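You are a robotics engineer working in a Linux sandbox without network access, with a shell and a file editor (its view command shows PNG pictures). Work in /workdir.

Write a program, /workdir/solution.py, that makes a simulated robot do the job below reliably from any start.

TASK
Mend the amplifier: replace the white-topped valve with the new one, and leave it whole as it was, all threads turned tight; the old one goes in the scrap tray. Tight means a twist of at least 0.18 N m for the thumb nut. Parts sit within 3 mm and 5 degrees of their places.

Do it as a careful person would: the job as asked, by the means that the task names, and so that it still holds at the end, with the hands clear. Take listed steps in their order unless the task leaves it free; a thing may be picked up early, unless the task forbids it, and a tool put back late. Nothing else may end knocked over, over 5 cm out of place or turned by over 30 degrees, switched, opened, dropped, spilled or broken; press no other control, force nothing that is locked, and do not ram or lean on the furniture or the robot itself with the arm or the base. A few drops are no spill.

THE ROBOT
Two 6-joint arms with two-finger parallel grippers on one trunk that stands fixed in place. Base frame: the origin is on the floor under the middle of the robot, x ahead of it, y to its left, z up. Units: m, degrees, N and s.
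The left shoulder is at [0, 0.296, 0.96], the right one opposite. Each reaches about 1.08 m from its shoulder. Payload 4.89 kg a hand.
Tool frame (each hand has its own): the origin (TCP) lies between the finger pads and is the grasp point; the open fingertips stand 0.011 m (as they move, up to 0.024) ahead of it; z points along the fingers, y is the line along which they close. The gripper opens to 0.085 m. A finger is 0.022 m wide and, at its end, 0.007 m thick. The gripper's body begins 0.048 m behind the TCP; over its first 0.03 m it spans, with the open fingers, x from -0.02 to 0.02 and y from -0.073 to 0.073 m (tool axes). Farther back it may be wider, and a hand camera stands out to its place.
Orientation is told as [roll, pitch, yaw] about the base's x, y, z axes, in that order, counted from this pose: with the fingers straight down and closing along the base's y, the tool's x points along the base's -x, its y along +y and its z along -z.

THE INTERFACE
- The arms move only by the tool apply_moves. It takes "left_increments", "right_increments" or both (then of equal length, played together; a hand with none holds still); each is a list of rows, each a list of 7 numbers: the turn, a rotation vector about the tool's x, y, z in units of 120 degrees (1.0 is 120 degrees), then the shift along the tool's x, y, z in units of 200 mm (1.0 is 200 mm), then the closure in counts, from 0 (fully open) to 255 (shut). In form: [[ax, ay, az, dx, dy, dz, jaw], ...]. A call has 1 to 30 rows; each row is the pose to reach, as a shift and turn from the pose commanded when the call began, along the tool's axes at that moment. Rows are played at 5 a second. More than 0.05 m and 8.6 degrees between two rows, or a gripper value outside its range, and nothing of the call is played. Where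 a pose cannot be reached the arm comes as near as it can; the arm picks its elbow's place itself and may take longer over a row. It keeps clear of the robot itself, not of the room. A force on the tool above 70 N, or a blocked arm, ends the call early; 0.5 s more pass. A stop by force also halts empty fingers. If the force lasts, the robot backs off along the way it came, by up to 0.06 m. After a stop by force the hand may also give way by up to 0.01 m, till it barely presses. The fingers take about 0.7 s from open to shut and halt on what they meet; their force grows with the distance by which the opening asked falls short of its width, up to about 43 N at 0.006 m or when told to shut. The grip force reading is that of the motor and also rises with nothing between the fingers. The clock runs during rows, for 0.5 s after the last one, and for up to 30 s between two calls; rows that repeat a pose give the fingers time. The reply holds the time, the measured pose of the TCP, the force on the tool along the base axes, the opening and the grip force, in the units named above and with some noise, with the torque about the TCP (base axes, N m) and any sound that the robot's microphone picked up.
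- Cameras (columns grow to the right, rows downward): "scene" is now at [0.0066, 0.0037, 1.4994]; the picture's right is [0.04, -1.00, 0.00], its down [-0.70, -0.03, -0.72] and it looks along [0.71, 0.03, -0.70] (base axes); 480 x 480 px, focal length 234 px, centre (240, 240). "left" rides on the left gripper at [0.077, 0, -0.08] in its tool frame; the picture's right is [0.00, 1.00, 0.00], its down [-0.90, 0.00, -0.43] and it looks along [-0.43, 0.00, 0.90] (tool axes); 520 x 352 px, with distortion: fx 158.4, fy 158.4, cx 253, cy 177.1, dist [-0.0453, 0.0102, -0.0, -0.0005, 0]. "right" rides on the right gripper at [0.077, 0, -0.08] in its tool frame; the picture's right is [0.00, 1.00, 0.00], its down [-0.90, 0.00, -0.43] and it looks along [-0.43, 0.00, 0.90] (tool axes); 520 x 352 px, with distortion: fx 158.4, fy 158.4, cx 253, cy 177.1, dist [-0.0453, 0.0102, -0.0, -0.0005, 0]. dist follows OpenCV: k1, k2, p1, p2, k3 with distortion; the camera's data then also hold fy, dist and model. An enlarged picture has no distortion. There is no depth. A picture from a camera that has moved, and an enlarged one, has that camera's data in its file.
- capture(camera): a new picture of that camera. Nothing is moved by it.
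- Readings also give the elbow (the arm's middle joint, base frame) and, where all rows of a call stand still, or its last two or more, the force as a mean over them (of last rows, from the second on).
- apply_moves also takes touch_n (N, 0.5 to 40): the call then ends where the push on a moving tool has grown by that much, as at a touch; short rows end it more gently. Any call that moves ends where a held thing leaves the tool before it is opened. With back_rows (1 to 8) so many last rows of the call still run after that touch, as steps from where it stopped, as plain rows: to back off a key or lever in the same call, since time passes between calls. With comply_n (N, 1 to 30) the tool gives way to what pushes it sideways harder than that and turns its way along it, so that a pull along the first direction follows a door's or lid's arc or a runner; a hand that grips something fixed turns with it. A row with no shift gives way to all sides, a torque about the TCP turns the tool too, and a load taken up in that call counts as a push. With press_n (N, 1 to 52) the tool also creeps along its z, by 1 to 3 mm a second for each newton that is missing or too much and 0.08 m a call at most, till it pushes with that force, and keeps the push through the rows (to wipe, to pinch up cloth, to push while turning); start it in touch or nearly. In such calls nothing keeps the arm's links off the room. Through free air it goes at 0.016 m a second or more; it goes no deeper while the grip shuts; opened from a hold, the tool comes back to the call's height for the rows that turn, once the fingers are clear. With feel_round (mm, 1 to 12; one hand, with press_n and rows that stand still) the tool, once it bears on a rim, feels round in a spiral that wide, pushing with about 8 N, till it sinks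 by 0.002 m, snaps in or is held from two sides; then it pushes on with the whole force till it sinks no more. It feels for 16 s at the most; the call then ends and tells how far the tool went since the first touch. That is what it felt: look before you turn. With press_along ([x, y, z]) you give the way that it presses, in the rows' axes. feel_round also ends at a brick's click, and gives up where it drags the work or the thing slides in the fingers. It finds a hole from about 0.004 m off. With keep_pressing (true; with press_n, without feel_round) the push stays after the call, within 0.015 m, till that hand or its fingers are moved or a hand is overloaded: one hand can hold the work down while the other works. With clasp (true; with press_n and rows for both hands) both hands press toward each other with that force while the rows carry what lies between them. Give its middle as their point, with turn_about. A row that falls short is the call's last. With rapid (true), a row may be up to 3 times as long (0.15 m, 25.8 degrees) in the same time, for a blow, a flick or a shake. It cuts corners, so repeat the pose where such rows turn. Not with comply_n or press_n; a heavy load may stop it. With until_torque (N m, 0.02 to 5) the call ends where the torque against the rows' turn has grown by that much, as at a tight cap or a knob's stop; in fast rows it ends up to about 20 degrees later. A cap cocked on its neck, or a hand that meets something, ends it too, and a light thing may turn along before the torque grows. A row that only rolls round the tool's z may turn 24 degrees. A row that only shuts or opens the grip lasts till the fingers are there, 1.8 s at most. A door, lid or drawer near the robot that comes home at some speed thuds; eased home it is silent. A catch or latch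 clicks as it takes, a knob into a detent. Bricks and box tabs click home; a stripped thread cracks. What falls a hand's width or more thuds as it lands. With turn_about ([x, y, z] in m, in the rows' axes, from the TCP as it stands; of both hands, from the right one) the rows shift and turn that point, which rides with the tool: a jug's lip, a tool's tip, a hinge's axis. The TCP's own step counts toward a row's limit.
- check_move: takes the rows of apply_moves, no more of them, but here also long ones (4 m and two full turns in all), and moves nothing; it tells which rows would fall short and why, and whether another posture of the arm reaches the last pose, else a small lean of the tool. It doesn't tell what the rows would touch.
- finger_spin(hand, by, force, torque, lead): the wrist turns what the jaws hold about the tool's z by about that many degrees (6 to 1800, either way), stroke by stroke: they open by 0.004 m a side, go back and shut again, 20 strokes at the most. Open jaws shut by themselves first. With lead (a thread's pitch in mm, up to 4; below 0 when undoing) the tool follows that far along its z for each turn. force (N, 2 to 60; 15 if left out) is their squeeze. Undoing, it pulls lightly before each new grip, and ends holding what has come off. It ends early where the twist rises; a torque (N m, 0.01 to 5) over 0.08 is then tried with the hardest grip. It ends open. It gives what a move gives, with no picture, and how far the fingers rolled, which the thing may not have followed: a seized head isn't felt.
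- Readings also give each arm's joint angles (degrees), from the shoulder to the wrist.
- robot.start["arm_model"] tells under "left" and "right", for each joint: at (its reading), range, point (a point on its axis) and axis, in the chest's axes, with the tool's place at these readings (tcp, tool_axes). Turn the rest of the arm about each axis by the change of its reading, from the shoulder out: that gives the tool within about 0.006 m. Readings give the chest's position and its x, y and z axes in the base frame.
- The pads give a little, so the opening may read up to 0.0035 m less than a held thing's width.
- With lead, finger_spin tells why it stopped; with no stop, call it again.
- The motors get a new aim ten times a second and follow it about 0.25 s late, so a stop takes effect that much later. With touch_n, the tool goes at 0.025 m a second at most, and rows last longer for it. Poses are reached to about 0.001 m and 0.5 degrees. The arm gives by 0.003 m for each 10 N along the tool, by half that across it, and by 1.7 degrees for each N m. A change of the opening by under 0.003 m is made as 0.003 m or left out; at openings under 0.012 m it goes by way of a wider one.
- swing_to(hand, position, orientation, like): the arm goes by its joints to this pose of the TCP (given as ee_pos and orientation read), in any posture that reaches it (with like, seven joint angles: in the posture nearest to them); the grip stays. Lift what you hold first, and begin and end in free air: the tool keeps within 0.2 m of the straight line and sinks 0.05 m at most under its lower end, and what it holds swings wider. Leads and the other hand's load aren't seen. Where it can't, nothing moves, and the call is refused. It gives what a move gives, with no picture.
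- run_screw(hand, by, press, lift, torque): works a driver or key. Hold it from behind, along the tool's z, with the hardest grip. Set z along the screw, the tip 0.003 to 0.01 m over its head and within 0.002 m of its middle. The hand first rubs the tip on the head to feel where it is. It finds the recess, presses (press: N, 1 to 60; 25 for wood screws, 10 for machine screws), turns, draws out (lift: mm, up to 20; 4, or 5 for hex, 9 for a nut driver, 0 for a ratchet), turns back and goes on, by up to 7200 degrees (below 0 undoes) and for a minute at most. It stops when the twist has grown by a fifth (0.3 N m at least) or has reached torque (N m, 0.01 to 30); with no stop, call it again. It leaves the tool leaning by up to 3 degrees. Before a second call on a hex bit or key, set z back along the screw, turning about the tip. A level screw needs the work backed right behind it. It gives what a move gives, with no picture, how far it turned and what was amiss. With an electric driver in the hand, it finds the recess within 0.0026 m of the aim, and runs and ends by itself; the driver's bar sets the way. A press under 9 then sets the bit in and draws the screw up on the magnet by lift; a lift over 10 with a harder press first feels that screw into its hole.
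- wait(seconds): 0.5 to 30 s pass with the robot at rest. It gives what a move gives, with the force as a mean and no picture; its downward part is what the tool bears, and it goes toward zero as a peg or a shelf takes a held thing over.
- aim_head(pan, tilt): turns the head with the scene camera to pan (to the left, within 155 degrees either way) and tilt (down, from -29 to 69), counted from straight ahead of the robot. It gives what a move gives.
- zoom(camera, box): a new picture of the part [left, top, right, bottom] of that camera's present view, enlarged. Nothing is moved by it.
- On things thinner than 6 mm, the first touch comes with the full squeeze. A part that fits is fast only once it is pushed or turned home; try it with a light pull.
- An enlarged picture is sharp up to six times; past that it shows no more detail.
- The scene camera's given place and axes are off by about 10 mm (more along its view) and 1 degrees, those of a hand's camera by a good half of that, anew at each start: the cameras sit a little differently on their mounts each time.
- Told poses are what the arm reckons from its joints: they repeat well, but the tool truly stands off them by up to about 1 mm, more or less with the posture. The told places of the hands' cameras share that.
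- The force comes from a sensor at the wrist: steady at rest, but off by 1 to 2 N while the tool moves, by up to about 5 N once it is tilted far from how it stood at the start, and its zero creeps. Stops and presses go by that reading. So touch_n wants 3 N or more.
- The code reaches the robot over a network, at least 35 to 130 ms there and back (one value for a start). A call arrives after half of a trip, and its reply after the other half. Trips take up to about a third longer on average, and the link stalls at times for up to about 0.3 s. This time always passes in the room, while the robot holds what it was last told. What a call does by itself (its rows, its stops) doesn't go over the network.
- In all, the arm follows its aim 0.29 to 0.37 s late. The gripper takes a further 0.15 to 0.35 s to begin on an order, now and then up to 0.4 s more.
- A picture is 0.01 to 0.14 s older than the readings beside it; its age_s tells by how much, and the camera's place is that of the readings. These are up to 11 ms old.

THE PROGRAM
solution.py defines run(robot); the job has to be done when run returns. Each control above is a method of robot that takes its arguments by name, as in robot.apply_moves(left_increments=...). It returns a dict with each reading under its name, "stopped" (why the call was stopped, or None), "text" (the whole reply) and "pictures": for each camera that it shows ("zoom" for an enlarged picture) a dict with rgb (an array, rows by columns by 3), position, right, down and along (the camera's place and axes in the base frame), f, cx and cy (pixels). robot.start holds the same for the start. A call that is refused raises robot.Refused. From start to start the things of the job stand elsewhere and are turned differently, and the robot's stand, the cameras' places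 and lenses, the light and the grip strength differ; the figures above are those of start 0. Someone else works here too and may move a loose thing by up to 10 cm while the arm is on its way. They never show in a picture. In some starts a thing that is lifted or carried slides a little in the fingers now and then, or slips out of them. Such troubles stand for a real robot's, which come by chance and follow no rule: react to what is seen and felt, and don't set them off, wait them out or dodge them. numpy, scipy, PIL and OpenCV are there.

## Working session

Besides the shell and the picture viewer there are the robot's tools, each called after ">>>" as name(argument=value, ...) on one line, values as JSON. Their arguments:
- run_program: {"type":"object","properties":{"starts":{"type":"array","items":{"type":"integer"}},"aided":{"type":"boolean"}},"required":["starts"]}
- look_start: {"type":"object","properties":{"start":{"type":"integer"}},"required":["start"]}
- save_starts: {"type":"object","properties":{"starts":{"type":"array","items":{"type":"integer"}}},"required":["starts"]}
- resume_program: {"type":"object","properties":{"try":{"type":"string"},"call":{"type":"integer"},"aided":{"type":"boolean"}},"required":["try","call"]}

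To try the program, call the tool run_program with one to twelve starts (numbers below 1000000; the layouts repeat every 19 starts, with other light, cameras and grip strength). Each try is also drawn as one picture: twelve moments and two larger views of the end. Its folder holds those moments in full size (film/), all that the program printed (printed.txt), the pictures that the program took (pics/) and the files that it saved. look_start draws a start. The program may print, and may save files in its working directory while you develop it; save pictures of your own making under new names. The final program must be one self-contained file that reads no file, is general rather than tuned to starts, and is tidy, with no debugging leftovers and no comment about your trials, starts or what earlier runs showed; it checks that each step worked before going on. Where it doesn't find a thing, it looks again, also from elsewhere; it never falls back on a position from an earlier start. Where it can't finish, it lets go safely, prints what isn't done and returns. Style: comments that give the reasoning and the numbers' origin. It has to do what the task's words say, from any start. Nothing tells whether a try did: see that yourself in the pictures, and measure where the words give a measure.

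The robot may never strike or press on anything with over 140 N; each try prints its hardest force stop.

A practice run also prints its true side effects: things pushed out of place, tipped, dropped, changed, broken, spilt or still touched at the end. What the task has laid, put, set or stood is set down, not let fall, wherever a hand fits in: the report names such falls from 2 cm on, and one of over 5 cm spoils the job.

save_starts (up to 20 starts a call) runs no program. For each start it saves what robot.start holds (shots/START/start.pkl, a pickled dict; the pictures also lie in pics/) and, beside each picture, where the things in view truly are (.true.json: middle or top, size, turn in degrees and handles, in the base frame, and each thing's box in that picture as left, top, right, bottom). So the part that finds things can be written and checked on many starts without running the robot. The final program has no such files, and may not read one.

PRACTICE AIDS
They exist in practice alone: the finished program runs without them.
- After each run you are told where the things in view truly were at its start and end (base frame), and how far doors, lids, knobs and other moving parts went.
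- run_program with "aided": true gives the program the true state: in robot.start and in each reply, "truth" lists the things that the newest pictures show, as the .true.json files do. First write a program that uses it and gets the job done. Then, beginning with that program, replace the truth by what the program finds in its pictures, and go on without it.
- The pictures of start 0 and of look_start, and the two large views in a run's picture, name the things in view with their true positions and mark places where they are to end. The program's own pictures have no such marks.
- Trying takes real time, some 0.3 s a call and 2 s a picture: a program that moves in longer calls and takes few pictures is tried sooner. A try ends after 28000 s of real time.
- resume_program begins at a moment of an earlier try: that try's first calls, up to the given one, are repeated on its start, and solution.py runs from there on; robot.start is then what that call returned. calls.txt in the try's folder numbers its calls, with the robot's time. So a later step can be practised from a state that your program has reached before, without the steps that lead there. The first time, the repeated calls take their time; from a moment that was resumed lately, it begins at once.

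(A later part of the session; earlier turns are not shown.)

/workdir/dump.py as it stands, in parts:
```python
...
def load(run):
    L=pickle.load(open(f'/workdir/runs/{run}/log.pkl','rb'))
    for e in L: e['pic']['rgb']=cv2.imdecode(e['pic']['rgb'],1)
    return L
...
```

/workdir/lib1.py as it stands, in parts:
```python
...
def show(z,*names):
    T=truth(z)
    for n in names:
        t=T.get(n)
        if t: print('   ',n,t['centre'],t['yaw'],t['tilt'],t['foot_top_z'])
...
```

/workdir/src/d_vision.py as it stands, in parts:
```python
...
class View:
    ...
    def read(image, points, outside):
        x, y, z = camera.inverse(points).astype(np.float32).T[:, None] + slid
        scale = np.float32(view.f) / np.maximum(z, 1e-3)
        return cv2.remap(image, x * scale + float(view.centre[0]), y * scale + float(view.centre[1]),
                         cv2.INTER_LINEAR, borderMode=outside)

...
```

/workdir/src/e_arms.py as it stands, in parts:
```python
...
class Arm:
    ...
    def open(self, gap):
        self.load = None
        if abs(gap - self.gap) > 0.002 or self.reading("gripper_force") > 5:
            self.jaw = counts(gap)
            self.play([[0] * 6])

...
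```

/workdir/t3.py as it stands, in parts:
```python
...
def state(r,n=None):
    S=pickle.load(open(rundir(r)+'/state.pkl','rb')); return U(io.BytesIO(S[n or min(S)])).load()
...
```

>>> run_program(starts=[171,172,176,177,178,179,180,181,182,183,184,185])

```text
start 171: the program ran to its end; ended at 422 s after 219 calls; force stops 0; side effects: none; picture: runs/054_start171/film.png
truly, at the start (base frame, m): guitar amplifier middle [0.753, -0.168, 0.926], turned -87.0 degrees; valve cage middle [0.732, -0.169, 0.948], turned -87.0 degrees; brown output valve middle [0.734, -0.212, 0.934], turned -87.0 degrees; new valve middle [0.702, 0.025, 0.904], turned -98.0 degrees; thumb nut middle [0.732, -0.169, 0.998], turned -87.0 degrees; white-topped valve middle [0.73, -0.126, 0.937], turned -87.0 degrees; scrap top [0.781, 0.16, 0.854], turned -71.0 degrees; valve holder middle [0.702, 0.025, 0.861], turned -98.0 degrees
truly, at the end (base frame, m): guitar amplifier middle [0.753, -0.168, 0.926], turned -87.0 degrees; valve cage middle [0.733, -0.168, 0.948], turned -87.0 degrees; brown output valve middle [0.734, -0.212, 0.934], turned -87.0 degrees; new valve middle [0.73, -0.126, 0.937], turned -87.0 degrees; thumb nut middle [0.732, -0.169, 0.998], turned -85.0 degrees; white-topped valve middle [0.783, 0.16, 0.87], turned 99.0 degrees; scrap top [0.781, 0.16, 0.854], turned -71.0 degrees
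truly, parts that move: a string tuning key turns from -3600 (shut) to 1080 (open) degrees: 0 at the start, 0 to 0 on the way, 0 at the end; d string tuning key turns from -3600 (shut) to 1080 (open) degrees: 0 at the start, 0 to 0 on the way, 0 at the end; tuner power key slides from 0 (shut) to 2 (open) mm: -0 at the start, -0 to -0 on the way, -0 at the end; low e string tuning key turns from -3600 (shut) to 1080 (open) degrees: 0 at the start, 0 to 0 on the way, 0 at the end
The amplifier is mended.

start 172: the program ran to its end; ended at 453 s after 223 calls; force stops 0; side effects: none; picture: runs/054_start172/film.png
truly, at the start (base frame, m): guitar amplifier middle [0.633, -0.173, 0.926], turned -93.0 degrees; valve cage middle [0.612, -0.172, 0.948], turned -93.0 degrees; brown output valve middle [0.61, -0.214, 0.934], turned -93.0 degrees; new valve middle [0.606, 0.125, 0.904], turned -72.0 degrees; thumb nut middle [0.612, -0.172, 0.998], turned -93.0 degrees; white-topped valve middle [0.614, -0.129, 0.937], turned -93.0 degrees; scrap top [0.623, 0.242, 0.854], turned -84.0 degrees
truly, at the end (base frame, m): guitar amplifier middle [0.633, -0.173, 0.926], turned -93.0 degrees; valve cage middle [0.612, -0.172, 0.948], turned -93.0 degrees; brown output valve middle [0.61, -0.214, 0.934], turned -93.0 degrees; new valve middle [0.614, -0.129, 0.937], turned -93.0 degrees; thumb nut middle [0.612, -0.172, 0.998], turned -135.0 degrees; white-topped valve middle [0.624, 0.243, 0.87], turned 96.0 degrees; scrap top [0.623, 0.242, 0.854], turned -84.0 degrees; scrap tray middle [0.623, 0.242, 0.865], turned -84.0 degrees
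truly, parts that move: tuner power key slides from 0 (shut) to 2 (open) mm: -0 at the start, -0 to -0 on the way, -0 at the end; low e string tuning key turns from -3600 (shut) to 1080 (open) degrees: 0 at the start, 0 to 0 on the way, 0 at the end; a string tuning key turns from -3600 (shut) to 1080 (open) degrees: 0 at the start, 0 to 0 on the way, 0 at the end; d string tuning key turns from -3600 (shut) to 1080 (open) degrees: 0 at the start, 0 to 0 on the way, 0 at the end
The amplifier is mended.

start 176: the program ran to its end; ended at 428 s after 222 calls; force stops 0; side effects: none; picture: runs/054_start176/film.png
truly, at the start (base frame, m): guitar amplifier middle [0.651, -0.058, 0.926], turned -77.0 degrees; valve cage middle [0.63, -0.063, 0.948], turned -77.0 degrees; brown output valve middle [0.64, -0.105, 0.934], turned -77.0 degrees; new valve middle [0.601, 0.135, 0.904], turned -114.0 degrees; thumb nut middle [0.63, -0.063, 0.998], turned -77.0 degrees; white-topped valve middle [0.62, -0.021, 0.937], turned -77.0 degrees; scrap top [0.623, 0.297, 0.854], turned -71.0 degrees; valve holder middle [0.601, 0.135, 0.861], turned -114.0 degrees; scrap tray middle [0.623, 0.297, 0.865], turned -71.0 degrees
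truly, at the end (base frame, m): guitar amplifier middle [0.651, -0.058, 0.926], turned -77.0 degrees; valve cage middle [0.63, -0.063, 0.948], turned -77.0 degrees; brown output valve middle [0.64, -0.105, 0.934], turned -77.0 degrees; new valve middle [0.62, -0.021, 0.937], turned -77.0 degrees; thumb nut middle [0.63, -0.063, 0.998], turned -100.0 degrees; white-topped valve middle [0.622, 0.296, 0.87], turned 108.0 degrees; scrap top [0.623, 0.297, 0.854], turned -71.0 degrees; scrap tray middle [0.623, 0.297, 0.865], turned -71.0 degrees
truly, parts that move: a string tuning key turns from -3600 (shut) to 1080 (open) degrees: 0 at the start, 0 to 0 on the way, 0 at the end; d string tuning key turns from -3600 (shut) to 1080 (open) degrees: 0 at the start, 0 to 0 on the way, 0 at the end; tuner power key slides from 0 (shut) to 2 (open) mm: -0 at the start, -0 to -0 on the way, -0 at the end; low e string tuning key turns from -3600 (shut) to 1080 (open) degrees: 0 at the start, 0 to 0 on the way, 0 at the end
The amplifier is mended.

start 177: the program ran to its end; ended at 491 s after 244 calls; force stops 0; side effects: none; picture: runs/054_start177/film.png
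truly, at the start (base frame, m): guitar amplifier middle [0.758, -0.148, 0.926], turned -78.0 degrees; valve cage middle [0.738, -0.153, 0.948], turned -78.0 degrees; brown output valve middle [0.747, -0.195, 0.934], turned -78.0 degrees; new valve middle [0.771, 0.058, 0.904], turned -97.0 degrees; thumb nut middle [0.738, -0.153, 0.998], turned -78.0 degrees; white-topped valve middle [0.729, -0.111, 0.937], turned -78.0 degrees; scrap top [0.761, 0.17, 0.854], turned -101.0 degrees
truly, at the end (base frame, m): guitar amplifier middle [0.758, -0.148, 0.926], turned -78.0 degrees; valve cage middle [0.738, -0.153, 0.948], turned -79.0 degrees; brown output valve middle [0.747, -0.195, 0.934], turned -78.0 degrees; new valve middle [0.729, -0.111, 0.937], turned -78.0 degrees; thumb nut middle [0.738, -0.153, 0.998], turned -105.0 degrees; white-topped valve middle [0.759, 0.168, 0.87], turned 68.0 degrees; scrap top [0.761, 0.17, 0.854], turned -101.0 degrees
truly, parts that move: a string tuning key turns from -3600 (shut) to 1080 (open) degrees: 0 at the start, 0 to 0 on the way, 0 at the end; d string tuning key turns from -3600 (shut) to 1080 (open) degrees: 0 at the start, 0 to 0 on the way, 0 at the end; tuner power key slides from 0 (shut) to 2 (open) mm: -0 at the start, -0 to -0 on the way, -0 at the end; low e string tuning key turns from -3600 (shut) to 1080 (open) degrees: 0 at the start, 0 to 0 on the way, 0 at the end
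The amplifier is mended.

start 178: the program ran to its end; ended at 541 s after 284 calls; force stops 0; side effects: none; picture: runs/054_start178/film.png
truly, at the start (base frame, m): guitar amplifier middle [0.731, -0.193, 0.926], turned -120.0 degrees; valve cage middle [0.713, -0.182, 0.948], turned -120.0 degrees; brown output valve middle [0.692, -0.22, 0.934], turned -120.0 degrees; new valve middle [0.801, 0.091, 0.904], turned -100.0 degrees; thumb nut middle [0.713, -0.182, 0.998], turned -120.0 degrees; white-topped valve middle [0.735, -0.145, 0.937], turned -120.0 degrees; scrap top [0.762, 0.239, 0.854], turned -63.0 degrees
truly, at the end (base frame, m): guitar amplifier middle [0.731, -0.193, 0.926], turned -120.0 degrees; valve cage middle [0.714, -0.182, 0.948], turned -120.0 degrees; brown output valve middle [0.692, -0.22, 0.934], turned -120.0 degrees; new valve middle [0.734, -0.145, 0.937], turned -120.0 degrees; thumb nut middle [0.713, -0.182, 0.998], turned 1.0 degrees; white-topped valve middle [0.762, 0.247, 0.87], turned 117.0 degrees; scrap top [0.762, 0.239, 0.854], turned -63.0 degrees
truly, parts that move: tuner power key slides from 0 (shut) to 2 (open) mm: -0 at the start, -0 to -0 on the way, -0 at the end; low e string tuning key turns from -3600 (shut) to 1080 (open) degrees: 0 at the start, 0 to 0 on the way, 0 at the end; a string tuning key turns from -3600 (shut) to 1080 (open) degrees: 0 at the start, 0 to 0 on the way, 0 at the end; d string tuning key turns from -3600 (shut) to 1080 (open) degrees: 0 at the start, 0 to 0 on the way, 0 at the end
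The amplifier is mended.

start 179: the program ran to its end; ended at 421 s after 215 calls; force stops 0; side effects: none; picture: runs/054_start179/film.png
truly, at the start (base frame, m): guitar amplifier middle [0.691, -0.035, 0.926], turned -102.0 degrees; valve cage middle [0.67, -0.03, 0.948], turned -102.0 degrees; brown output valve middle [0.661, -0.073, 0.934], turned -102.0 degrees; new valve middle [0.692, 0.156, 0.904], turned -81.0 degrees; thumb nut middle [0.67, -0.03, 0.998], turned -102.0 degrees; white-topped valve middle [0.679, 0.012, 0.937], turned -102.0 degrees; scrap top [0.78, 0.294, 0.854], turned -96.0 degrees
truly, at the end (base frame, m): guitar amplifier middle [0.691, -0.035, 0.926], turned -102.0 degrees; valve cage middle [0.67, -0.03, 0.948], turned -102.0 degrees; brown output valve middle [0.661, -0.073, 0.934], turned -102.0 degrees; new valve middle [0.679, 0.012, 0.937], turned -102.0 degrees; thumb nut middle [0.67, -0.03, 0.998], turned -102.0 degrees; white-topped valve middle [0.779, 0.294, 0.87], turned 73.0 degrees; scrap top [0.78, 0.294, 0.854], turned -96.0 degrees
truly, parts that move: tuner power key slides from 0 (shut) to 2 (open) mm: -0 at the start, -0 to -0 on the way, -0 at the end; d string tuning key turns from -3600 (shut) to 1080 (open) degrees: 0 at the start, 0 to 0 on the way, 0 at the end; a string tuning key turns from -3600 (shut) to 1080 (open) degrees: 0 at the start, 0 to 0 on the way, 0 at the end; low e string tuning key turns from -3600 (shut) to 1080 (open) degrees: 0 at the start, 0 to 0 on the way, 0 at the end
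The amplifier is mended.

start 180: the program ran to its end; ended at 567 s after 275 calls; force stops 0; side effects: none; picture: runs/054_start180/film.png
truly, at the start (base frame, m): guitar amplifier middle [0.696, -0.061, 0.926], turned -73.0 degrees; valve cage middle [0.676, -0.067, 0.948], turned -73.0 degrees; brown output valve middle [0.689, -0.108, 0.934], turned -73.0 degrees; new valve middle [0.632, 0.154, 0.904], turned -106.0 degrees; thumb nut middle [0.676, -0.067, 0.998], turned -73.0 degrees; white-topped valve middle [0.664, -0.026, 0.937], turned -73.0 degrees; scrap top [0.728, 0.298, 0.854], turned -109.0 degrees; valve holder middle [0.632, 0.154, 0.861], turned -106.0 degrees
truly, at the end (base frame, m): guitar amplifier middle [0.696, -0.061, 0.926], turned -73.0 degrees; valve cage middle [0.677, -0.067, 0.948], turned -73.0 degrees; brown output valve middle [0.689, -0.108, 0.934], turned -73.0 degrees; new valve middle [0.663, -0.026, 0.937], turned -73.0 degrees; thumb nut middle [0.676, -0.067, 0.998], turned -125.0 degrees; white-topped valve middle [0.727, 0.298, 0.87], turned 70.0 degrees; scrap top [0.728, 0.298, 0.854], turned -109.0 degrees
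truly, parts that move: tuner power key slides from 0 (shut) to 2 (open) mm: -0 at the start, -0 to -0 on the way, -0 at the end; low e string tuning key turns from -3600 (shut) to 1080 (open) degrees: 0 at the start, 0 to 0 on the way, 0 at the end; a string tuning key turns from -3600 (shut) to 1080 (open) degrees: 0 at the start, 0 to 0 on the way, 0 at the end; d string tuning key turns from -3600 (shut) to 1080 (open) degrees: 0 at the start, 0 to 0 on the way, 0 at the end
The amplifier is mended.

start 181: the program ran to its end; ended at 460 s after 241 calls; force stops 0; side effects: none; picture: runs/054_start181/film.png
truly, at the start (base frame, m): guitar amplifier middle [0.661, -0.138, 0.926], turned -99.0 degrees; valve cage middle [0.64, -0.134, 0.948], turned -99.0 degrees; brown output valve middle [0.633, -0.177, 0.934], turned -99.0 degrees; new valve middle [0.608, 0.08, 0.904], turned -100.0 degrees; thumb nut middle [0.64, -0.134, 0.998], turned -99.0 degrees; white-topped valve middle [0.647, -0.092, 0.937], turned -99.0 degrees; scrap top [0.671, 0.234, 0.854], turned -96.0 degrees; scrap tray middle [0.671, 0.234, 0.865], turned -96.0 degrees; valve holder middle [0.608, 0.08, 0.861], turned -100.0 degrees
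truly, at the end (base frame, m): guitar amplifier middle [0.661, -0.138, 0.926], turned -99.0 degrees; valve cage middle [0.64, -0.134, 0.948], turned -100.0 degrees; brown output valve middle [0.633, -0.177, 0.934], turned -99.0 degrees; new valve middle [0.647, -0.092, 0.937], turned -99.0 degrees; thumb nut middle [0.64, -0.134, 0.998], turned -111.0 degrees; white-topped valve middle [0.666, 0.237, 0.87], turned 73.0 degrees; scrap top [0.671, 0.234, 0.854], turned -96.0 degrees
truly, parts that move: tuner power key slides from 0 (shut) to 2 (open) mm: -0 at the start, -0 to -0 on the way, -0 at the end; a string tuning key turns from -3600 (shut) to 1080 (open) degrees: 0 at the start, 0 to 0 on the way, 0 at the end; d string tuning key turns from -3600 (shut) to 1080 (open) degrees: 0 at the start, 0 to 0 on the way, 0 at the end; low e string tuning key turns from -3600 (shut) to 1080 (open) degrees: 0 at the start, 0 to 0 on the way, 0 at the end
The amplifier is mended.

start 182: the program ran to its end; ended at 469 s after 219 calls; force stops 0; side effects: none; picture: runs/054_start182/film.png
truly, at the start (base frame, m): guitar amplifier middle [0.736, -0.122, 0.926], turned -99.0 degrees; valve cage middle [0.715, -0.118, 0.948], turned -99.0 degrees; brown output valve middle [0.708, -0.161, 0.934], turned -99.0 degrees; new valve middle [0.828, 0.114, 0.904], turned -64.0 degrees; thumb nut middle [0.715, -0.118, 0.998], turned -99.0 degrees; white-topped valve middle [0.722, -0.076, 0.937], turned -99.0 degrees; scrap top [0.821, 0.272, 0.854], turned -57.0 degrees
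truly, at the end (base frame, m): guitar amplifier middle [0.736, -0.122, 0.926], turned -99.0 degrees; valve cage middle [0.716, -0.118, 0.948], turned -99.0 degrees; brown output valve middle [0.709, -0.161, 0.934], turned -99.0 degrees; new valve middle [0.722, -0.076, 0.937], turned -99.0 degrees; thumb nut middle [0.715, -0.118, 0.998], turned -132.0 degrees; white-topped valve middle [0.817, 0.27, 0.87], turned 123.0 degrees; scrap top [0.821, 0.272, 0.854], turned -57.0 degrees
truly, parts that move: tuner power key slides from 0 (shut) to 2 (open) mm: -0 at the start, -0 to -0 on the way, -0 at the end; low e string tuning key turns from -3600 (shut) to 1080 (open) degrees: 0 at the start, 0 to 0 on the way, 0 at the end; a string tuning key turns from -3600 (shut) to 1080 (open) degrees: 0 at the start, 0 to 0 on the way, 0 at the end; d string tuning key turns from -3600 (shut) to 1080 (open) degrees: 0 at the start, 0 to 0 on the way, 0 at the end
The amplifier is mended.

start 183: the program ran to its end; ended at 474 s after 232 calls; force stops 0; side effects: none; picture: runs/054_start183/film.png
truly, at the start (base frame, m): guitar amplifier middle [0.45, -0.125, 0.926], turned -89.0 degrees; valve cage middle [0.429, -0.125, 0.948], turned -89.0 degrees; brown output valve middle [0.43, -0.168, 0.934], turned -89.0 degrees; new valve middle [0.493, 0.102, 0.904], turned -116.0 degrees; thumb nut middle [0.429, -0.125, 0.998], turned -89.0 degrees; white-topped valve middle [0.428, -0.082, 0.937], turned -89.0 degrees; scrap top [0.5, 0.325, 0.854], turned -98.0 degrees; valve holder middle [0.493, 0.102, 0.861], turned -116.0 degrees; scrap tray middle [0.5, 0.325, 0.865], turned -98.0 degrees; fret wire box middle [0.74, 0.28, 0.863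], turned -93.0 degrees; offcut dish middle [0.705, 0.07, 0.871], turned -90.0 degrees; d string tuning key middle [0.769, 0.169, 0.872], turned to 0.0 degrees (shut -3600.0, open 1080.0); guitar pick middle [0.659, -0.225, 0.857], turned -70.0 degrees; tuner power key middle [0.686, -0.165, 0.875], slid to -0.0 (shut 0.0, open 0.002); a string tuning key middle [0.769, 0.129, 0.872], turned to 0.0 degrees (shut -3600.0, open 1080.0); guitar pick middle [0.689, -0.256, 0.857], turned -30.0 degrees
truly, at the end (base frame, m): guitar amplifier middle [0.45, -0.125, 0.926], turned -89.0 degrees; valve cage middle [0.429, -0.125, 0.948], turned -89.0 degrees; brown output valve middle [0.43, -0.168, 0.934], turned -89.0 degrees; new valve middle [0.428, -0.082, 0.937], turned -89.0 degrees; thumb nut middle [0.429, -0.125, 0.998], turned -106.0 degrees; white-topped valve middle [0.497, 0.327, 0.87], turned -99.0 degrees; scrap top [0.5, 0.325, 0.854], turned -98.0 degrees; scrap tray middle [0.5, 0.325, 0.865], turned -98.0 degrees
truly, parts that move: d string tuning key turns from -3600 (shut) to 1080 (open) degrees: 0 at the start, 0 to 0 on the way, 0 at the end; tuner power key slides from 0 (shut) to 2 (open) mm: -0 at the start, -0 to -0 on the way, -0 at the end; a string tuning key turns from -3600 (shut) to 1080 (open) degrees: 0 at the start, 0 to 0 on the way, 0 at the end; low e string tuning key turns from -3600 (shut) to 1080 (open) degrees: 0 at the start, 0 to 0 on the way, 0 at the end
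The amplifier is mended.

start 184: the program ran to its end; ended at 443 s after 219 calls; force stops 0; side effects: none; picture: runs/054_start184/film.png
truly, at the start (base frame, m): guitar amplifier middle [0.551, -0.242, 0.926], turned -93.0 degrees; valve cage middle [0.53, -0.241, 0.948], turned -93.0 degrees; brown output valve middle [0.527, -0.284, 0.934], turned -93.0 degrees; new valve middle [0.601, 0.086, 0.904], turned -115.0 degrees; thumb nut middle [0.53, -0.241, 0.998], turned -93.0 degrees; white-topped valve middle [0.532, -0.198, 0.937], turned -93.0 degrees; scrap top [0.584, 0.251, 0.854], turned -76.0 degrees; valve holder middle [0.601, 0.086, 0.861], turned -115.0 degrees
truly, at the end (base frame, m): guitar amplifier middle [0.551, -0.242, 0.926], turned -93.0 degrees; valve cage middle [0.53, -0.241, 0.948], turned -93.0 degrees; brown output valve middle [0.527, -0.284, 0.934], turned -93.0 degrees; new valve middle [0.532, -0.198, 0.937], turned -93.0 degrees; thumb nut middle [0.53, -0.241, 0.998], turned -141.0 degrees; white-topped valve middle [0.596, 0.251, 0.87], turned 103.0 degrees; scrap top [0.584, 0.251, 0.854], turned -76.0 degrees; scrap tray middle [0.584, 0.251, 0.865], turned -76.0 degrees
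truly, parts that move: tuner power key slides from 0 (shut) to 2 (open) mm: -0 at the start, -0 to -0 on the way, -0 at the end; low e string tuning key turns from -3600 (shut) to 1080 (open) degrees: 0 at the start, 0 to 0 on the way, 0 at the end; a string tuning key turns from -3600 (shut) to 1080 (open) degrees: 0 at the start, 0 to 0 on the way, 0 at the end; d string tuning key turns from -3600 (shut) to 1080 (open) degrees: 0 at the start, 0 to 0 on the way, 0 at the end
The amplifier is mended.

start 185: the program ran to its end; ended at 437 s after 221 calls; force stops 0; side effects: none; picture: runs/054_start185/film.png
truly, at the start (base frame, m): guitar amplifier middle [0.67, -0.139, 0.926], turned -105.0 degrees; valve cage middle [0.65, -0.134, 0.948], turned -105.0 degrees; brown output valve middle [0.639, -0.175, 0.934], turned -105.0 degrees; new valve middle [0.7, 0.148, 0.904], turned -67.0 degrees; thumb nut middle [0.65, -0.134, 0.998], turned -105.0 degrees; white-topped valve middle [0.661, -0.092, 0.937], turned -105.0 degrees; scrap top [0.702, 0.31, 0.854], turned -107.0 degrees
truly, at the end (base frame, m): guitar amplifier middle [0.671, -0.139, 0.926], turned -105.0 degrees; valve cage middle [0.65, -0.133, 0.948], turned -105.0 degrees; brown output valve middle [0.639, -0.175, 0.934], turned -105.0 degrees; new valve middle [0.661, -0.092, 0.937], turned -105.0 degrees; thumb nut middle [0.65, -0.134, 0.998], turned -111.0 degrees; white-topped valve middle [0.698, 0.306, 0.87], turned 72.0 degrees; scrap top [0.702, 0.31, 0.854], turned -107.0 degrees
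truly, parts that move: tuner power key slides from 0 (shut) to 2 (open) mm: -0 at the start, -0 to -0 on the way, -0 at the end; low e string tuning key turns from -3600 (shut) to 1080 (open) degrees: 0 at the start, 0 to 0 on the way, 0 at the end; a string tuning key turns from -3600 (shut) to 1080 (open) degrees: 0 at the start, 0 to 0 on the way, 0 at the end; d string tuning key turns from -3600 (shut) to 1080 (open) degrees: 0 at the start, 0 to 0 on the way, 0 at the end
The amplifier is mended.
```

```bash
cd /workdir && tail -40 runs/054_start178/calls.txt | cut -c1-220; ls runs/054_start178
```

```text
245 454.4 s apply_moves
246 457.9 s apply_moves
247 458.8 s apply_moves
248 460.1 s apply_moves
249 463.6 s apply_moves
250 465.3 s apply_moves
251 468.8 s apply_moves
252 469.6 s apply_moves
253 471.1 s apply_moves
254 474.6 s apply_moves
255 475.9 s apply_moves
256 479.3 s apply_moves
257 480.2 s apply_moves
258 481.7 s apply_moves
259 485.1 s apply_moves
260 486.4 s apply_moves
261 490.0 s apply_moves
262 490.9 s apply_moves
263 492.1 s apply_moves
264 495.7 s apply_moves
265 496.8 s apply_moves
266 500.3 s apply_moves
267 501.1 s apply_moves
268 502.4 s apply_moves
269 505.9 s apply_moves
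270 507.1 s apply_moves
271 510.6 s apply_moves
272 511.5 s apply_moves
273 512.8 s apply_moves
274 514.0 s apply_moves
275 515.3 s apply_moves
276 516.6 s apply_moves
277 517.4 s apply_moves
278 530.0 s finger_spin
279 531.3 s apply_moves
280 532.8 s apply_moves
281 535.2 s apply_moves
282 536.3 s apply_moves
283 537.6 s apply_moves
284 540.9 s apply_moves
calls.txt
film
film.png
pics
printed.txt
solution.py
```

View /workdir/runs/054_start178/film.png

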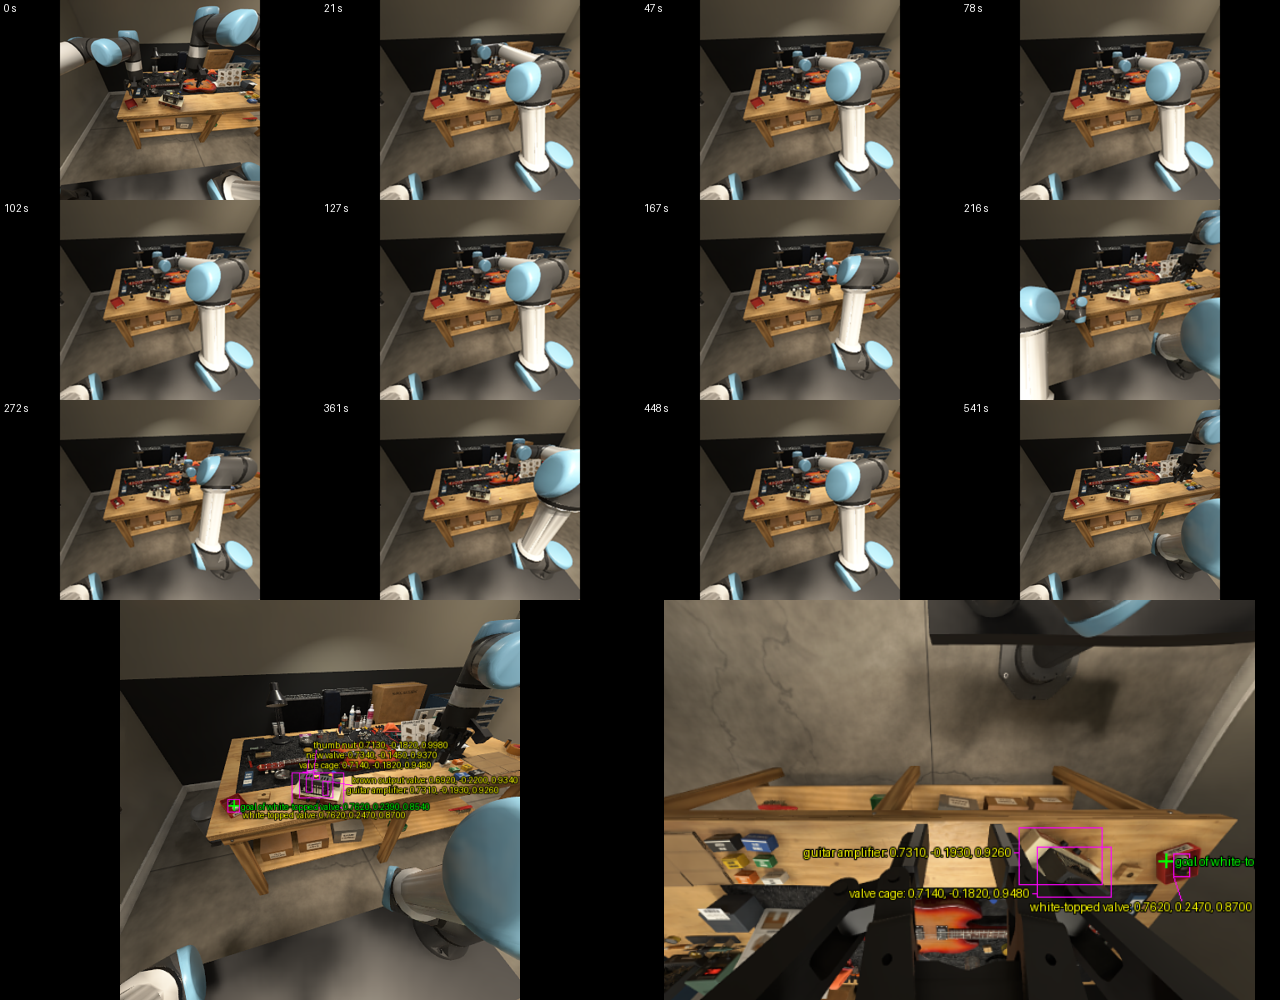

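```bash
cd /workdir && cat > t29.py <<'E'
exec(open('/workdir/show.py').read().split("if __name__")[0])
import os
for d in sorted(glob.glob('/workdir/runs/053*')+glob.glob('/workdir/runs/052*')):
    L=pickle.load(open(d+'/log.pkl','rb'))
    T=[e['truth']['thumb nut'] for e in L if e['kind']=='pic' and 'thumb nut' in e['truth']]
    sp=[e for e in L if e['kind']=='move' and e['name']=='finger_spin']
    rd=[e for e in L if e['kind']=='move' and e['tag'].endswith('run_nut_down') and 'until_torque' in e['opts']]
    print(d[-3:], [ (x.get('turn'),) for x in (T[:1]+T[-1:])], len(rd), [(str(e['stopped'])[:150],e['extra'][-1:][0][:150] if e['extra'] else '') for e in sp][:2])
E
python3 t29.py | cut -c1-420 | head -30
```

```text
133 [] 6 [('the twist at the wrist rose to the torque asked for', 'stopped: the twist at the wrist rose to the torque asked for')]
146 [] 7 [('the twist at the wrist rose to the torque asked for', 'stopped: the twist at the wrist rose to the torque asked for')]
151 [] 7 [('the twist at the wrist rose to the torque asked for', 'stopped: the twist at the wrist rose to the torque asked for')]
152 [] 6 [('the twist at the wrist rose to the torque asked for', 'stopped: the twist at the wrist rose to the torque asked for')]
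153 [] 7 [('the twist at the wrist rose to the torque asked for', 'stopped: the twist at the wrist rose to the torque asked for')]
154 [] 6 [('the twist at the wrist rose to the torque asked for', 'stopped: the twist at the wrist rose to the torque asked for')]
155 [] 7 [('the twist at the wrist rose to the torque asked for', 'stopped: the twist at the wrist rose to the torque asked for')]
157 [] 7 [('the twist at the wrist rose to the torque asked for', 'stopped: the twist at the wrist rose to the torque asked for')]
158 [] 6 [('the twist at the wrist rose to the torque asked for', 'stopped: the twist at the wrist rose to the torque asked for')]
159 [] 6 [('the twist at the wrist rose to the torque asked for', 'stopped: the twist at the wrist rose to the torque asked for')]
160 [] 6 [('the twist at the wrist rose to the torque asked for', 'stopped: the twist at the wrist rose to the torque asked for')]
161 [] 6 [('the twist at the wrist rose to the torque asked for', 'stopped: the twist at the wrist rose to the torque asked for')]
162 [(None,), (None,)] 7 [('the twist at the wrist rose to the torque asked for', 'stopped: the twist at the wrist rose to the torque asked for')]
163 [(None,), (None,)] 6 [('the twist at the wrist rose to the torque asked for', 'stopped: the twist at the wrist rose to the torque asked for')]
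164 [(None,), (None,)] 0 []
165 [(None,), (None,)] 0 []
166 [(None,), (None,)] 6 [('the twist at the wrist rose to the torque asked for', 'stopped: the twist at the wrist rose to the torque asked for')]
167 [(None,), (None,)] 6 [('the twist at the wrist rose to the torque asked for', 'stopped: the twist at the wrist rose to the torque asked for')]
168 [(None,), (None,)] 6 [('the twist at the wrist rose to the torque asked for', 'stopped: the twist at the wrist rose to the torque asked for')]
169 [(None,), (None,)] 6 [('the twist at the wrist rose to the torque asked for', 'stopped: the twist at the wrist rose to the torque asked for')]
170 [(None,), (None,)] 0 []
173 [(None,), (None,)] 6 [('the twist at the wrist rose to the torque asked for', 'stopped: the twist at the wrist rose to the torque asked for')]
174 [(None,), (None,)] 6 [('the twist at the wrist rose to the torque asked for', 'stopped: the twist at the wrist rose to the torque asked for')]
175 [(None,), (None,)] 7 [('the twist at the wrist rose to the torque asked for', 'stopped: the twist at the wrist rose to the torque asked for')]
```

```bash
cd /workdir && cat > t29.py <<'E'
exec(open('/workdir/show.py').read().split("if __name__")[0])
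import os
first=True
for d in sorted(glob.glob('/workdir/runs/053*')):
    L=pickle.load(open(d+'/log.pkl','rb'))
    T=[(e['t'],e['truth']['thumb nut']) for e in L if e['kind']=='pic' and 'thumb nut' in e['truth']]
    if first: print(T[0]); first=False
    sp=[i for i,e in enumerate(L) if e['kind']=='move' and e['name']=='finger_spin']
    if sp:
        e=L[sp[-1]]; print(d[-3:], e['extra'], [round(x['read'][x['hand']+'_ft_torque'][2],2) for x in L[sp[-1]-6:sp[-1]+1] if x['kind']=='move'])
E
python3 t29.py | cut -c1-520 | head -30
```

```text
(0.0, {'name': 'thumb nut', 'centre': [0.64, -0.134, 0.998], 'size': [0.026, 0.026, 0.014], 'yaw': -99.0, 'tilt': 0, 'foot_top_z': [0.991, 1.005]})
162 ['fingers rolled: 17.0', 'strokes: 2', 'stopped: the twist at the wrist rose to the torque asked for'] [0.01, 0.0, 0.03, -0.3, -0.02, 0.0, 0.0]
163 ['fingers rolled: 9.0', 'strokes: 2', 'stopped: the twist at the wrist rose to the torque asked for'] [0.0, 0.02, -0.06, 0.02, 0.02, 0.02, 0.01]
166 ['fingers rolled: 20.0', 'strokes: 2', 'stopped: the twist at the wrist rose to the torque asked for'] [0.02, 0.02, -0.33, 0.01, 0.01, 0.01, 0.01]
167 ['fingers rolled: 20.0', 'strokes: 2', 'stopped: the twist at the wrist rose to the torque asked for'] [-0.02, -0.01, -0.05, -0.01, -0.01, 0.0, 0.0]
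168 ['fingers rolled: 28.0', 'strokes: 2', 'stopped: the twist at the wrist rose to the torque asked for'] [-0.02, 0.0, -0.03, -0.01, 0.0, -0.02, -0.01]
169 ['fingers rolled: 32.0', 'strokes: 2', 'stopped: the twist at the wrist rose to the torque asked for'] [0.01, 0.04, -0.36, 0.01, 0.01, 0.01, 0.02]
173 ['fingers rolled: 16.0', 'strokes: 2', 'stopped: the twist at the wrist rose to the torque asked for'] [0.01, 0.01, -0.24, 0.02, 0.01, 0.02, 0.02]
174 ['fingers rolled: 20.0', 'strokes: 2', 'stopped: the twist at the wrist rose to the torque asked for'] [-0.02, 0.01, -0.29, -0.01, 0.0, 0.0, -0.01]
175 ['fingers rolled: 0.0', 'strokes: 2', 'stopped: the twist at the wrist rose to the torque asked for'] [0.0, 0.0, -0.26, -0.01, 0.0, 0.0, -0.01]
```

```bash
cd /workdir && cat > t29.py <<'E'
exec(open('/workdir/show.py').read().split("if __name__")[0])
import os
for d in sorted(glob.glob('/workdir/runs/053*')):
    L=pickle.load(open(d+'/log.pkl','rb'))
    T=[(e['t'],e['truth']['thumb nut']) for e in L if e['kind']=='pic' and 'thumb nut' in e['truth']]
    S=pickle.load(open(d+'/state.pkl','rb'))
    print(d[-3:], T[0][1]['yaw'], [(round(t),x['yaw'],x['centre'][2],x['tilt']) for t,x in T[-2:]])
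E
python3 t29.py | cut -c1-520 | head -30; grep -l "thumb nut" runs/053_start162/* 2>/dev/null | head
```

```text
162 -99.0 [(467, -61.0, 0.857, 0), (475, 27.0, 1.016, 1)]
163 -99.0 [(537, -167.0, 0.857, 0), (551, 12.0, 1.016, 0)]
164 -89.0 [(42, -89.0, 0.998, 0), (44, -89.0, 0.998, 0)]
165 -93.0 [(367, 92.0, 0.007, 180), (370, 92.0, 0.007, 180)]
166 -105.0 [(744, -171.0, 0.857, 0), (758, 13.0, 1.012, 0)]
167 -103.0 [(767, -77.0, 0.857, 0), (780, 100.0, 1.017, 1)]
168 -73.0 [(458, 119.0, 0.857, 0), (470, -82.0, 1.017, 1)]
169 -98.0 [(618, 14.0, 0.857, 0), (632, -177.0, 1.018, 1)]
170 -75.0 [(703, 167.0, 0.007, 0), (706, 167.0, 0.007, 0)]
173 -78.0 [(536, 68.0, 0.857, 0), (549, -135.0, 1.017, 1)]
174 -114.0 [(469, -136.0, 0.857, 0), (482, 62.0, 1.016, 1)]
175 -49.0 [(565, 109.0, 0.857, 0), (575, 170.0, 1.016, 1)]
runs/053_start162/log.pkl
runs/053_start162/solution.py
runs/053_start162/state.pkl
```

```bash
cd /workdir && cp solution.py clean_054.py && cat > solution.py <<'E'
import numpy as np
def run(robot):
    def mv(rows,**k):
        r=robot.apply_moves(right_increments=rows,**k); return r
    j=(0.0853-0.017)/0.000336
    r=mv([[0,0,0,0,0,0,j]]); print(r['right_finger_gap'],r['right_orientation'],r['right_ft_torque'])
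    for k in range(14):
        r=mv([[0,0,-1.0/120,0,0,0,j]]+[[0,0,-1.0/120,0,0,0,j]]*2); print(round(r['right_orientation'][2],1),r['right_ft_torque'][2],end=' | ')
    for k in range(8):
        r=mv([[0,0,-5.0/120,0,0,0,j]]*3); print(round(r['right_orientation'][2],1),r['right_ft_torque'][2],end=' | ')
E
```

```text
(no output)
```

>>> resume_program(try="054_start178", call=278)

```text
start 178: the program ran to its end; ended at 560 s after 23 calls; force stops 0; side effects: va nut is still touched; picture: runs/055_start178/film.png
truly, at the start (base frame, m): guitar amplifier middle [0.731, -0.193, 0.926], turned -120.0 degrees; valve cage middle [0.713, -0.182, 0.948], turned -120.0 degrees; brown output valve middle [0.692, -0.22, 0.934], turned -120.0 degrees; new valve middle [0.801, 0.091, 0.904], turned -100.0 degrees; thumb nut middle [0.713, -0.182, 0.998], turned -120.0 degrees; white-topped valve middle [0.735, -0.145, 0.937], turned -120.0 degrees; scrap top [0.762, 0.239, 0.854], turned -63.0 degrees
truly, at the end (base frame, m): guitar amplifier middle [0.731, -0.193, 0.926], turned -120.0 degrees; valve cage middle [0.714, -0.182, 0.948], turned -120.0 degrees; brown output valve middle [0.692, -0.22, 0.934], turned -120.0 degrees; new valve middle [0.734, -0.145, 0.937], turned -120.0 degrees; thumb nut middle [0.713, -0.182, 0.998], turned 6.0 degrees; white-topped valve middle [0.762, 0.247, 0.87], turned 117.0 degrees; scrap top [0.762, 0.239, 0.854], turned -63.0 degrees; tuner power key middle [0.936, -0.265, 0.875], slid to -0.0 (shut 0.0, open 0.002); guitar tuner middle [0.95, -0.23, 0.865], turned -90.0 degrees; wire offcut middle [0.944, -0.03, 0.867], turned -90.0 degrees; wire offcut middle [0.955, -0.03, 0.867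], turned -80.0 degrees; offcut dish middle [0.955, -0.03, 0.871], turned -90.0 degrees; valve holder middle [0.801, 0.091, 0.861], turned -100.0 degrees; wire offcut middle [0.966, -0.03, 0.867], turned -70.0 degrees; low e string tuning key middle [1.019, -0.011, 0.872], turned to 0.0 degrees (shut -3600.0, open 1080.0); a string tuning key middle [1.019, 0.029, 0.872], turned to 0.0 degrees (shut -3600.0, open 1080.0)
truly, parts that move: tuner power key slides from 0 (shut) to 2 (open) mm: -0 at the start, -0 to -0 on the way, -0 at the end; low e string tuning key turns from -3600 (shut) to 1080 (open) degrees: 0 at the start, 0 to 0 on the way, 0 at the end; a string tuning key turns from -3600 (shut) to 1080 (open) degrees: 0 at the start, 0 to 0 on the way, 0 at the end
0.0244 [0.0, 0.0, 64.3] [-0.05, 0.06, 0.15]
65.1 0.17 | 66.0 0.01 | 66.9 0.0 | 67.8 -0.07 | 68.6 -0.15 | 69.4 -0.14 | 70.6 -0.26 | 71.3 -0.2 | 72.4 -0.22 | 73.5 -0.23 | 74.7 -0.25 | 75.3 -0.2 | 76.5 -0.19 | 77.7 -0.18 | 82.5 -0.16 | 87.6 -0.1 | 92.5 -0.1 | 97.8 -0.05 | 102.9 -0.05 | 107.8 0.04 | 112.9 0.1 | 117.6 -0.01 |
```

```bash
cd /workdir && cat > solution.py <<'E'
import numpy as np
def run(robot):
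    def mv(rows,**k):
        r=robot.apply_moves(right_increments=rows,**k); return r
    def nut():
        r=robot.capture(camera='right')
        return [(t['yaw'],t['centre'][2]) for t in r.get('truth',[]) if t['name']=='thumb nut']
    print(nut(), robot.start['text'][-300:])
    j=(0.0853-0.017)/0.000336
    r=mv([[0,0,0,0,0,0,j]]); print(r['right_finger_gap'],r['right_gripper_force'],r['right_orientation'],r['right_ft_torque'],nut())
    for a in [2]*6+[6]*6+[20]*3:
        r=mv([[0,0,-a/120,0,0,0,j]]*3); print(round(r['right_orientation'][2],1),r['right_ft_torque'][2],r['right_finger_gap'],r['right_gripper_force'],nut())
E
```

```text
(no output)
```

>>> resume_program(try="054_start178", call=278, aided=true)

```text
start 178: the program ran to its end; ended at 552 s after 33 calls; force stops 0; side effects: va nut is still touched; picture: runs/056_start178/film.png
truly, at the start (base frame, m): guitar amplifier middle [0.731, -0.193, 0.926], turned -120.0 degrees; valve cage middle [0.713, -0.182, 0.948], turned -120.0 degrees; brown output valve middle [0.692, -0.22, 0.934], turned -120.0 degrees; new valve middle [0.801, 0.091, 0.904], turned -100.0 degrees; thumb nut middle [0.713, -0.182, 0.998], turned -120.0 degrees; white-topped valve middle [0.735, -0.145, 0.937], turned -120.0 degrees; scrap top [0.762, 0.239, 0.854], turned -63.0 degrees
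truly, at the end (base frame, m): guitar amplifier middle [0.731, -0.193, 0.926], turned -120.0 degrees; valve cage middle [0.714, -0.182, 0.948], turned -120.0 degrees; brown output valve middle [0.692, -0.22, 0.934], turned -120.0 degrees; new valve middle [0.734, -0.145, 0.937], turned -120.0 degrees; thumb nut middle [0.713, -0.182, 0.998], turned 58.0 degrees; white-topped valve middle [0.762, 0.247, 0.87], turned 117.0 degrees; scrap top [0.762, 0.239, 0.854], turned -63.0 degrees; guitar tuner middle [0.95, -0.23, 0.865], turned -90.0 degrees; offcut dish middle [0.955, -0.03, 0.871], turned -90.0 degrees; valve holder middle [0.801, 0.091, 0.861], turned -100.0 degrees
truly, parts that move: tuner power key slides from 0 (shut) to 2 (open) mm: -0 at the start, -0 to -0 on the way, -0 at the end; a string tuning key turns from -3600 (shut) to 1080 (open) degrees: 0 at the start, 0 to 0 on the way, 0 at the end; low e string tuning key turns from -3600 (shut) to 1080 (open) degrees: 0 at the start, 0 to 0 on the way, 0 at the end; d string tuning key turns from -3600 (shut) to 1080 (open) degrees: 0 at the start, 0 to 0 on the way, 0 at the end
[(1.0, 0.998)] [8.9, 27.8, 0.0, 73.2, 101.0, 90.0, -55.1]
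right_elbow: [0.2549, -0.3819, 1.336]
chest position: [0.0, -0.0, 0.96]
chest axes: [[1.0, 0.0, 0.0], [0.0, 1.0, 0.0], [0.0, 0.0, 1.0]]
head pan, tilt: [-15.2, 42.6]
fingers rolled: 0.0
strokes: 2
stopped: the twist at the wrist rose to the torque asked for
0.0244 25.6 [0.0, 0.1, 64.4] [-0.06, -0.02, 0.12] [(1.0, 0.998)]
66.0 0.1 0.0244 24.1 [(1.0, 0.998)]
67.6 -0.08 0.024 23.6 [(1.0, 0.998)]
69.5 -0.17 0.024 23.5 [(1.0, 0.998)]
71.4 -0.25 0.0244 23.8 [(1.0, 0.998)]
73.6 -0.21 0.0244 25.3 [(2.0, 0.998)]
75.3 -0.19 0.0248 25.9 [(2.0, 0.998)]
81.5 -0.14 0.0252 28.5 [(3.0, 0.998)]
87.4 -0.1 0.0256 30.0 [(3.0, 0.998)]
93.5 -0.1 0.026 30.5 [(3.0, 0.998)]
99.8 0.04 0.0256 30.1 [(4.0, 0.998)]
105.8 0.09 0.0252 27.9 [(4.0, 0.998)]
112.3 0.18 0.0244 25.3 [(3.0, 0.998)]
131.8 -0.03 0.024 23.4 [(18.0, 0.998)]
152.1 0.03 0.024 24.5 [(39.0, 0.998)]
171.9 0.04 0.024 23.8 [(58.0, 0.998)]
```

```bash
cd /workdir && python3 build.py && cmp solution.py clean_054.py && echo same
```

```text
1925 lines
unused [] []
same
```

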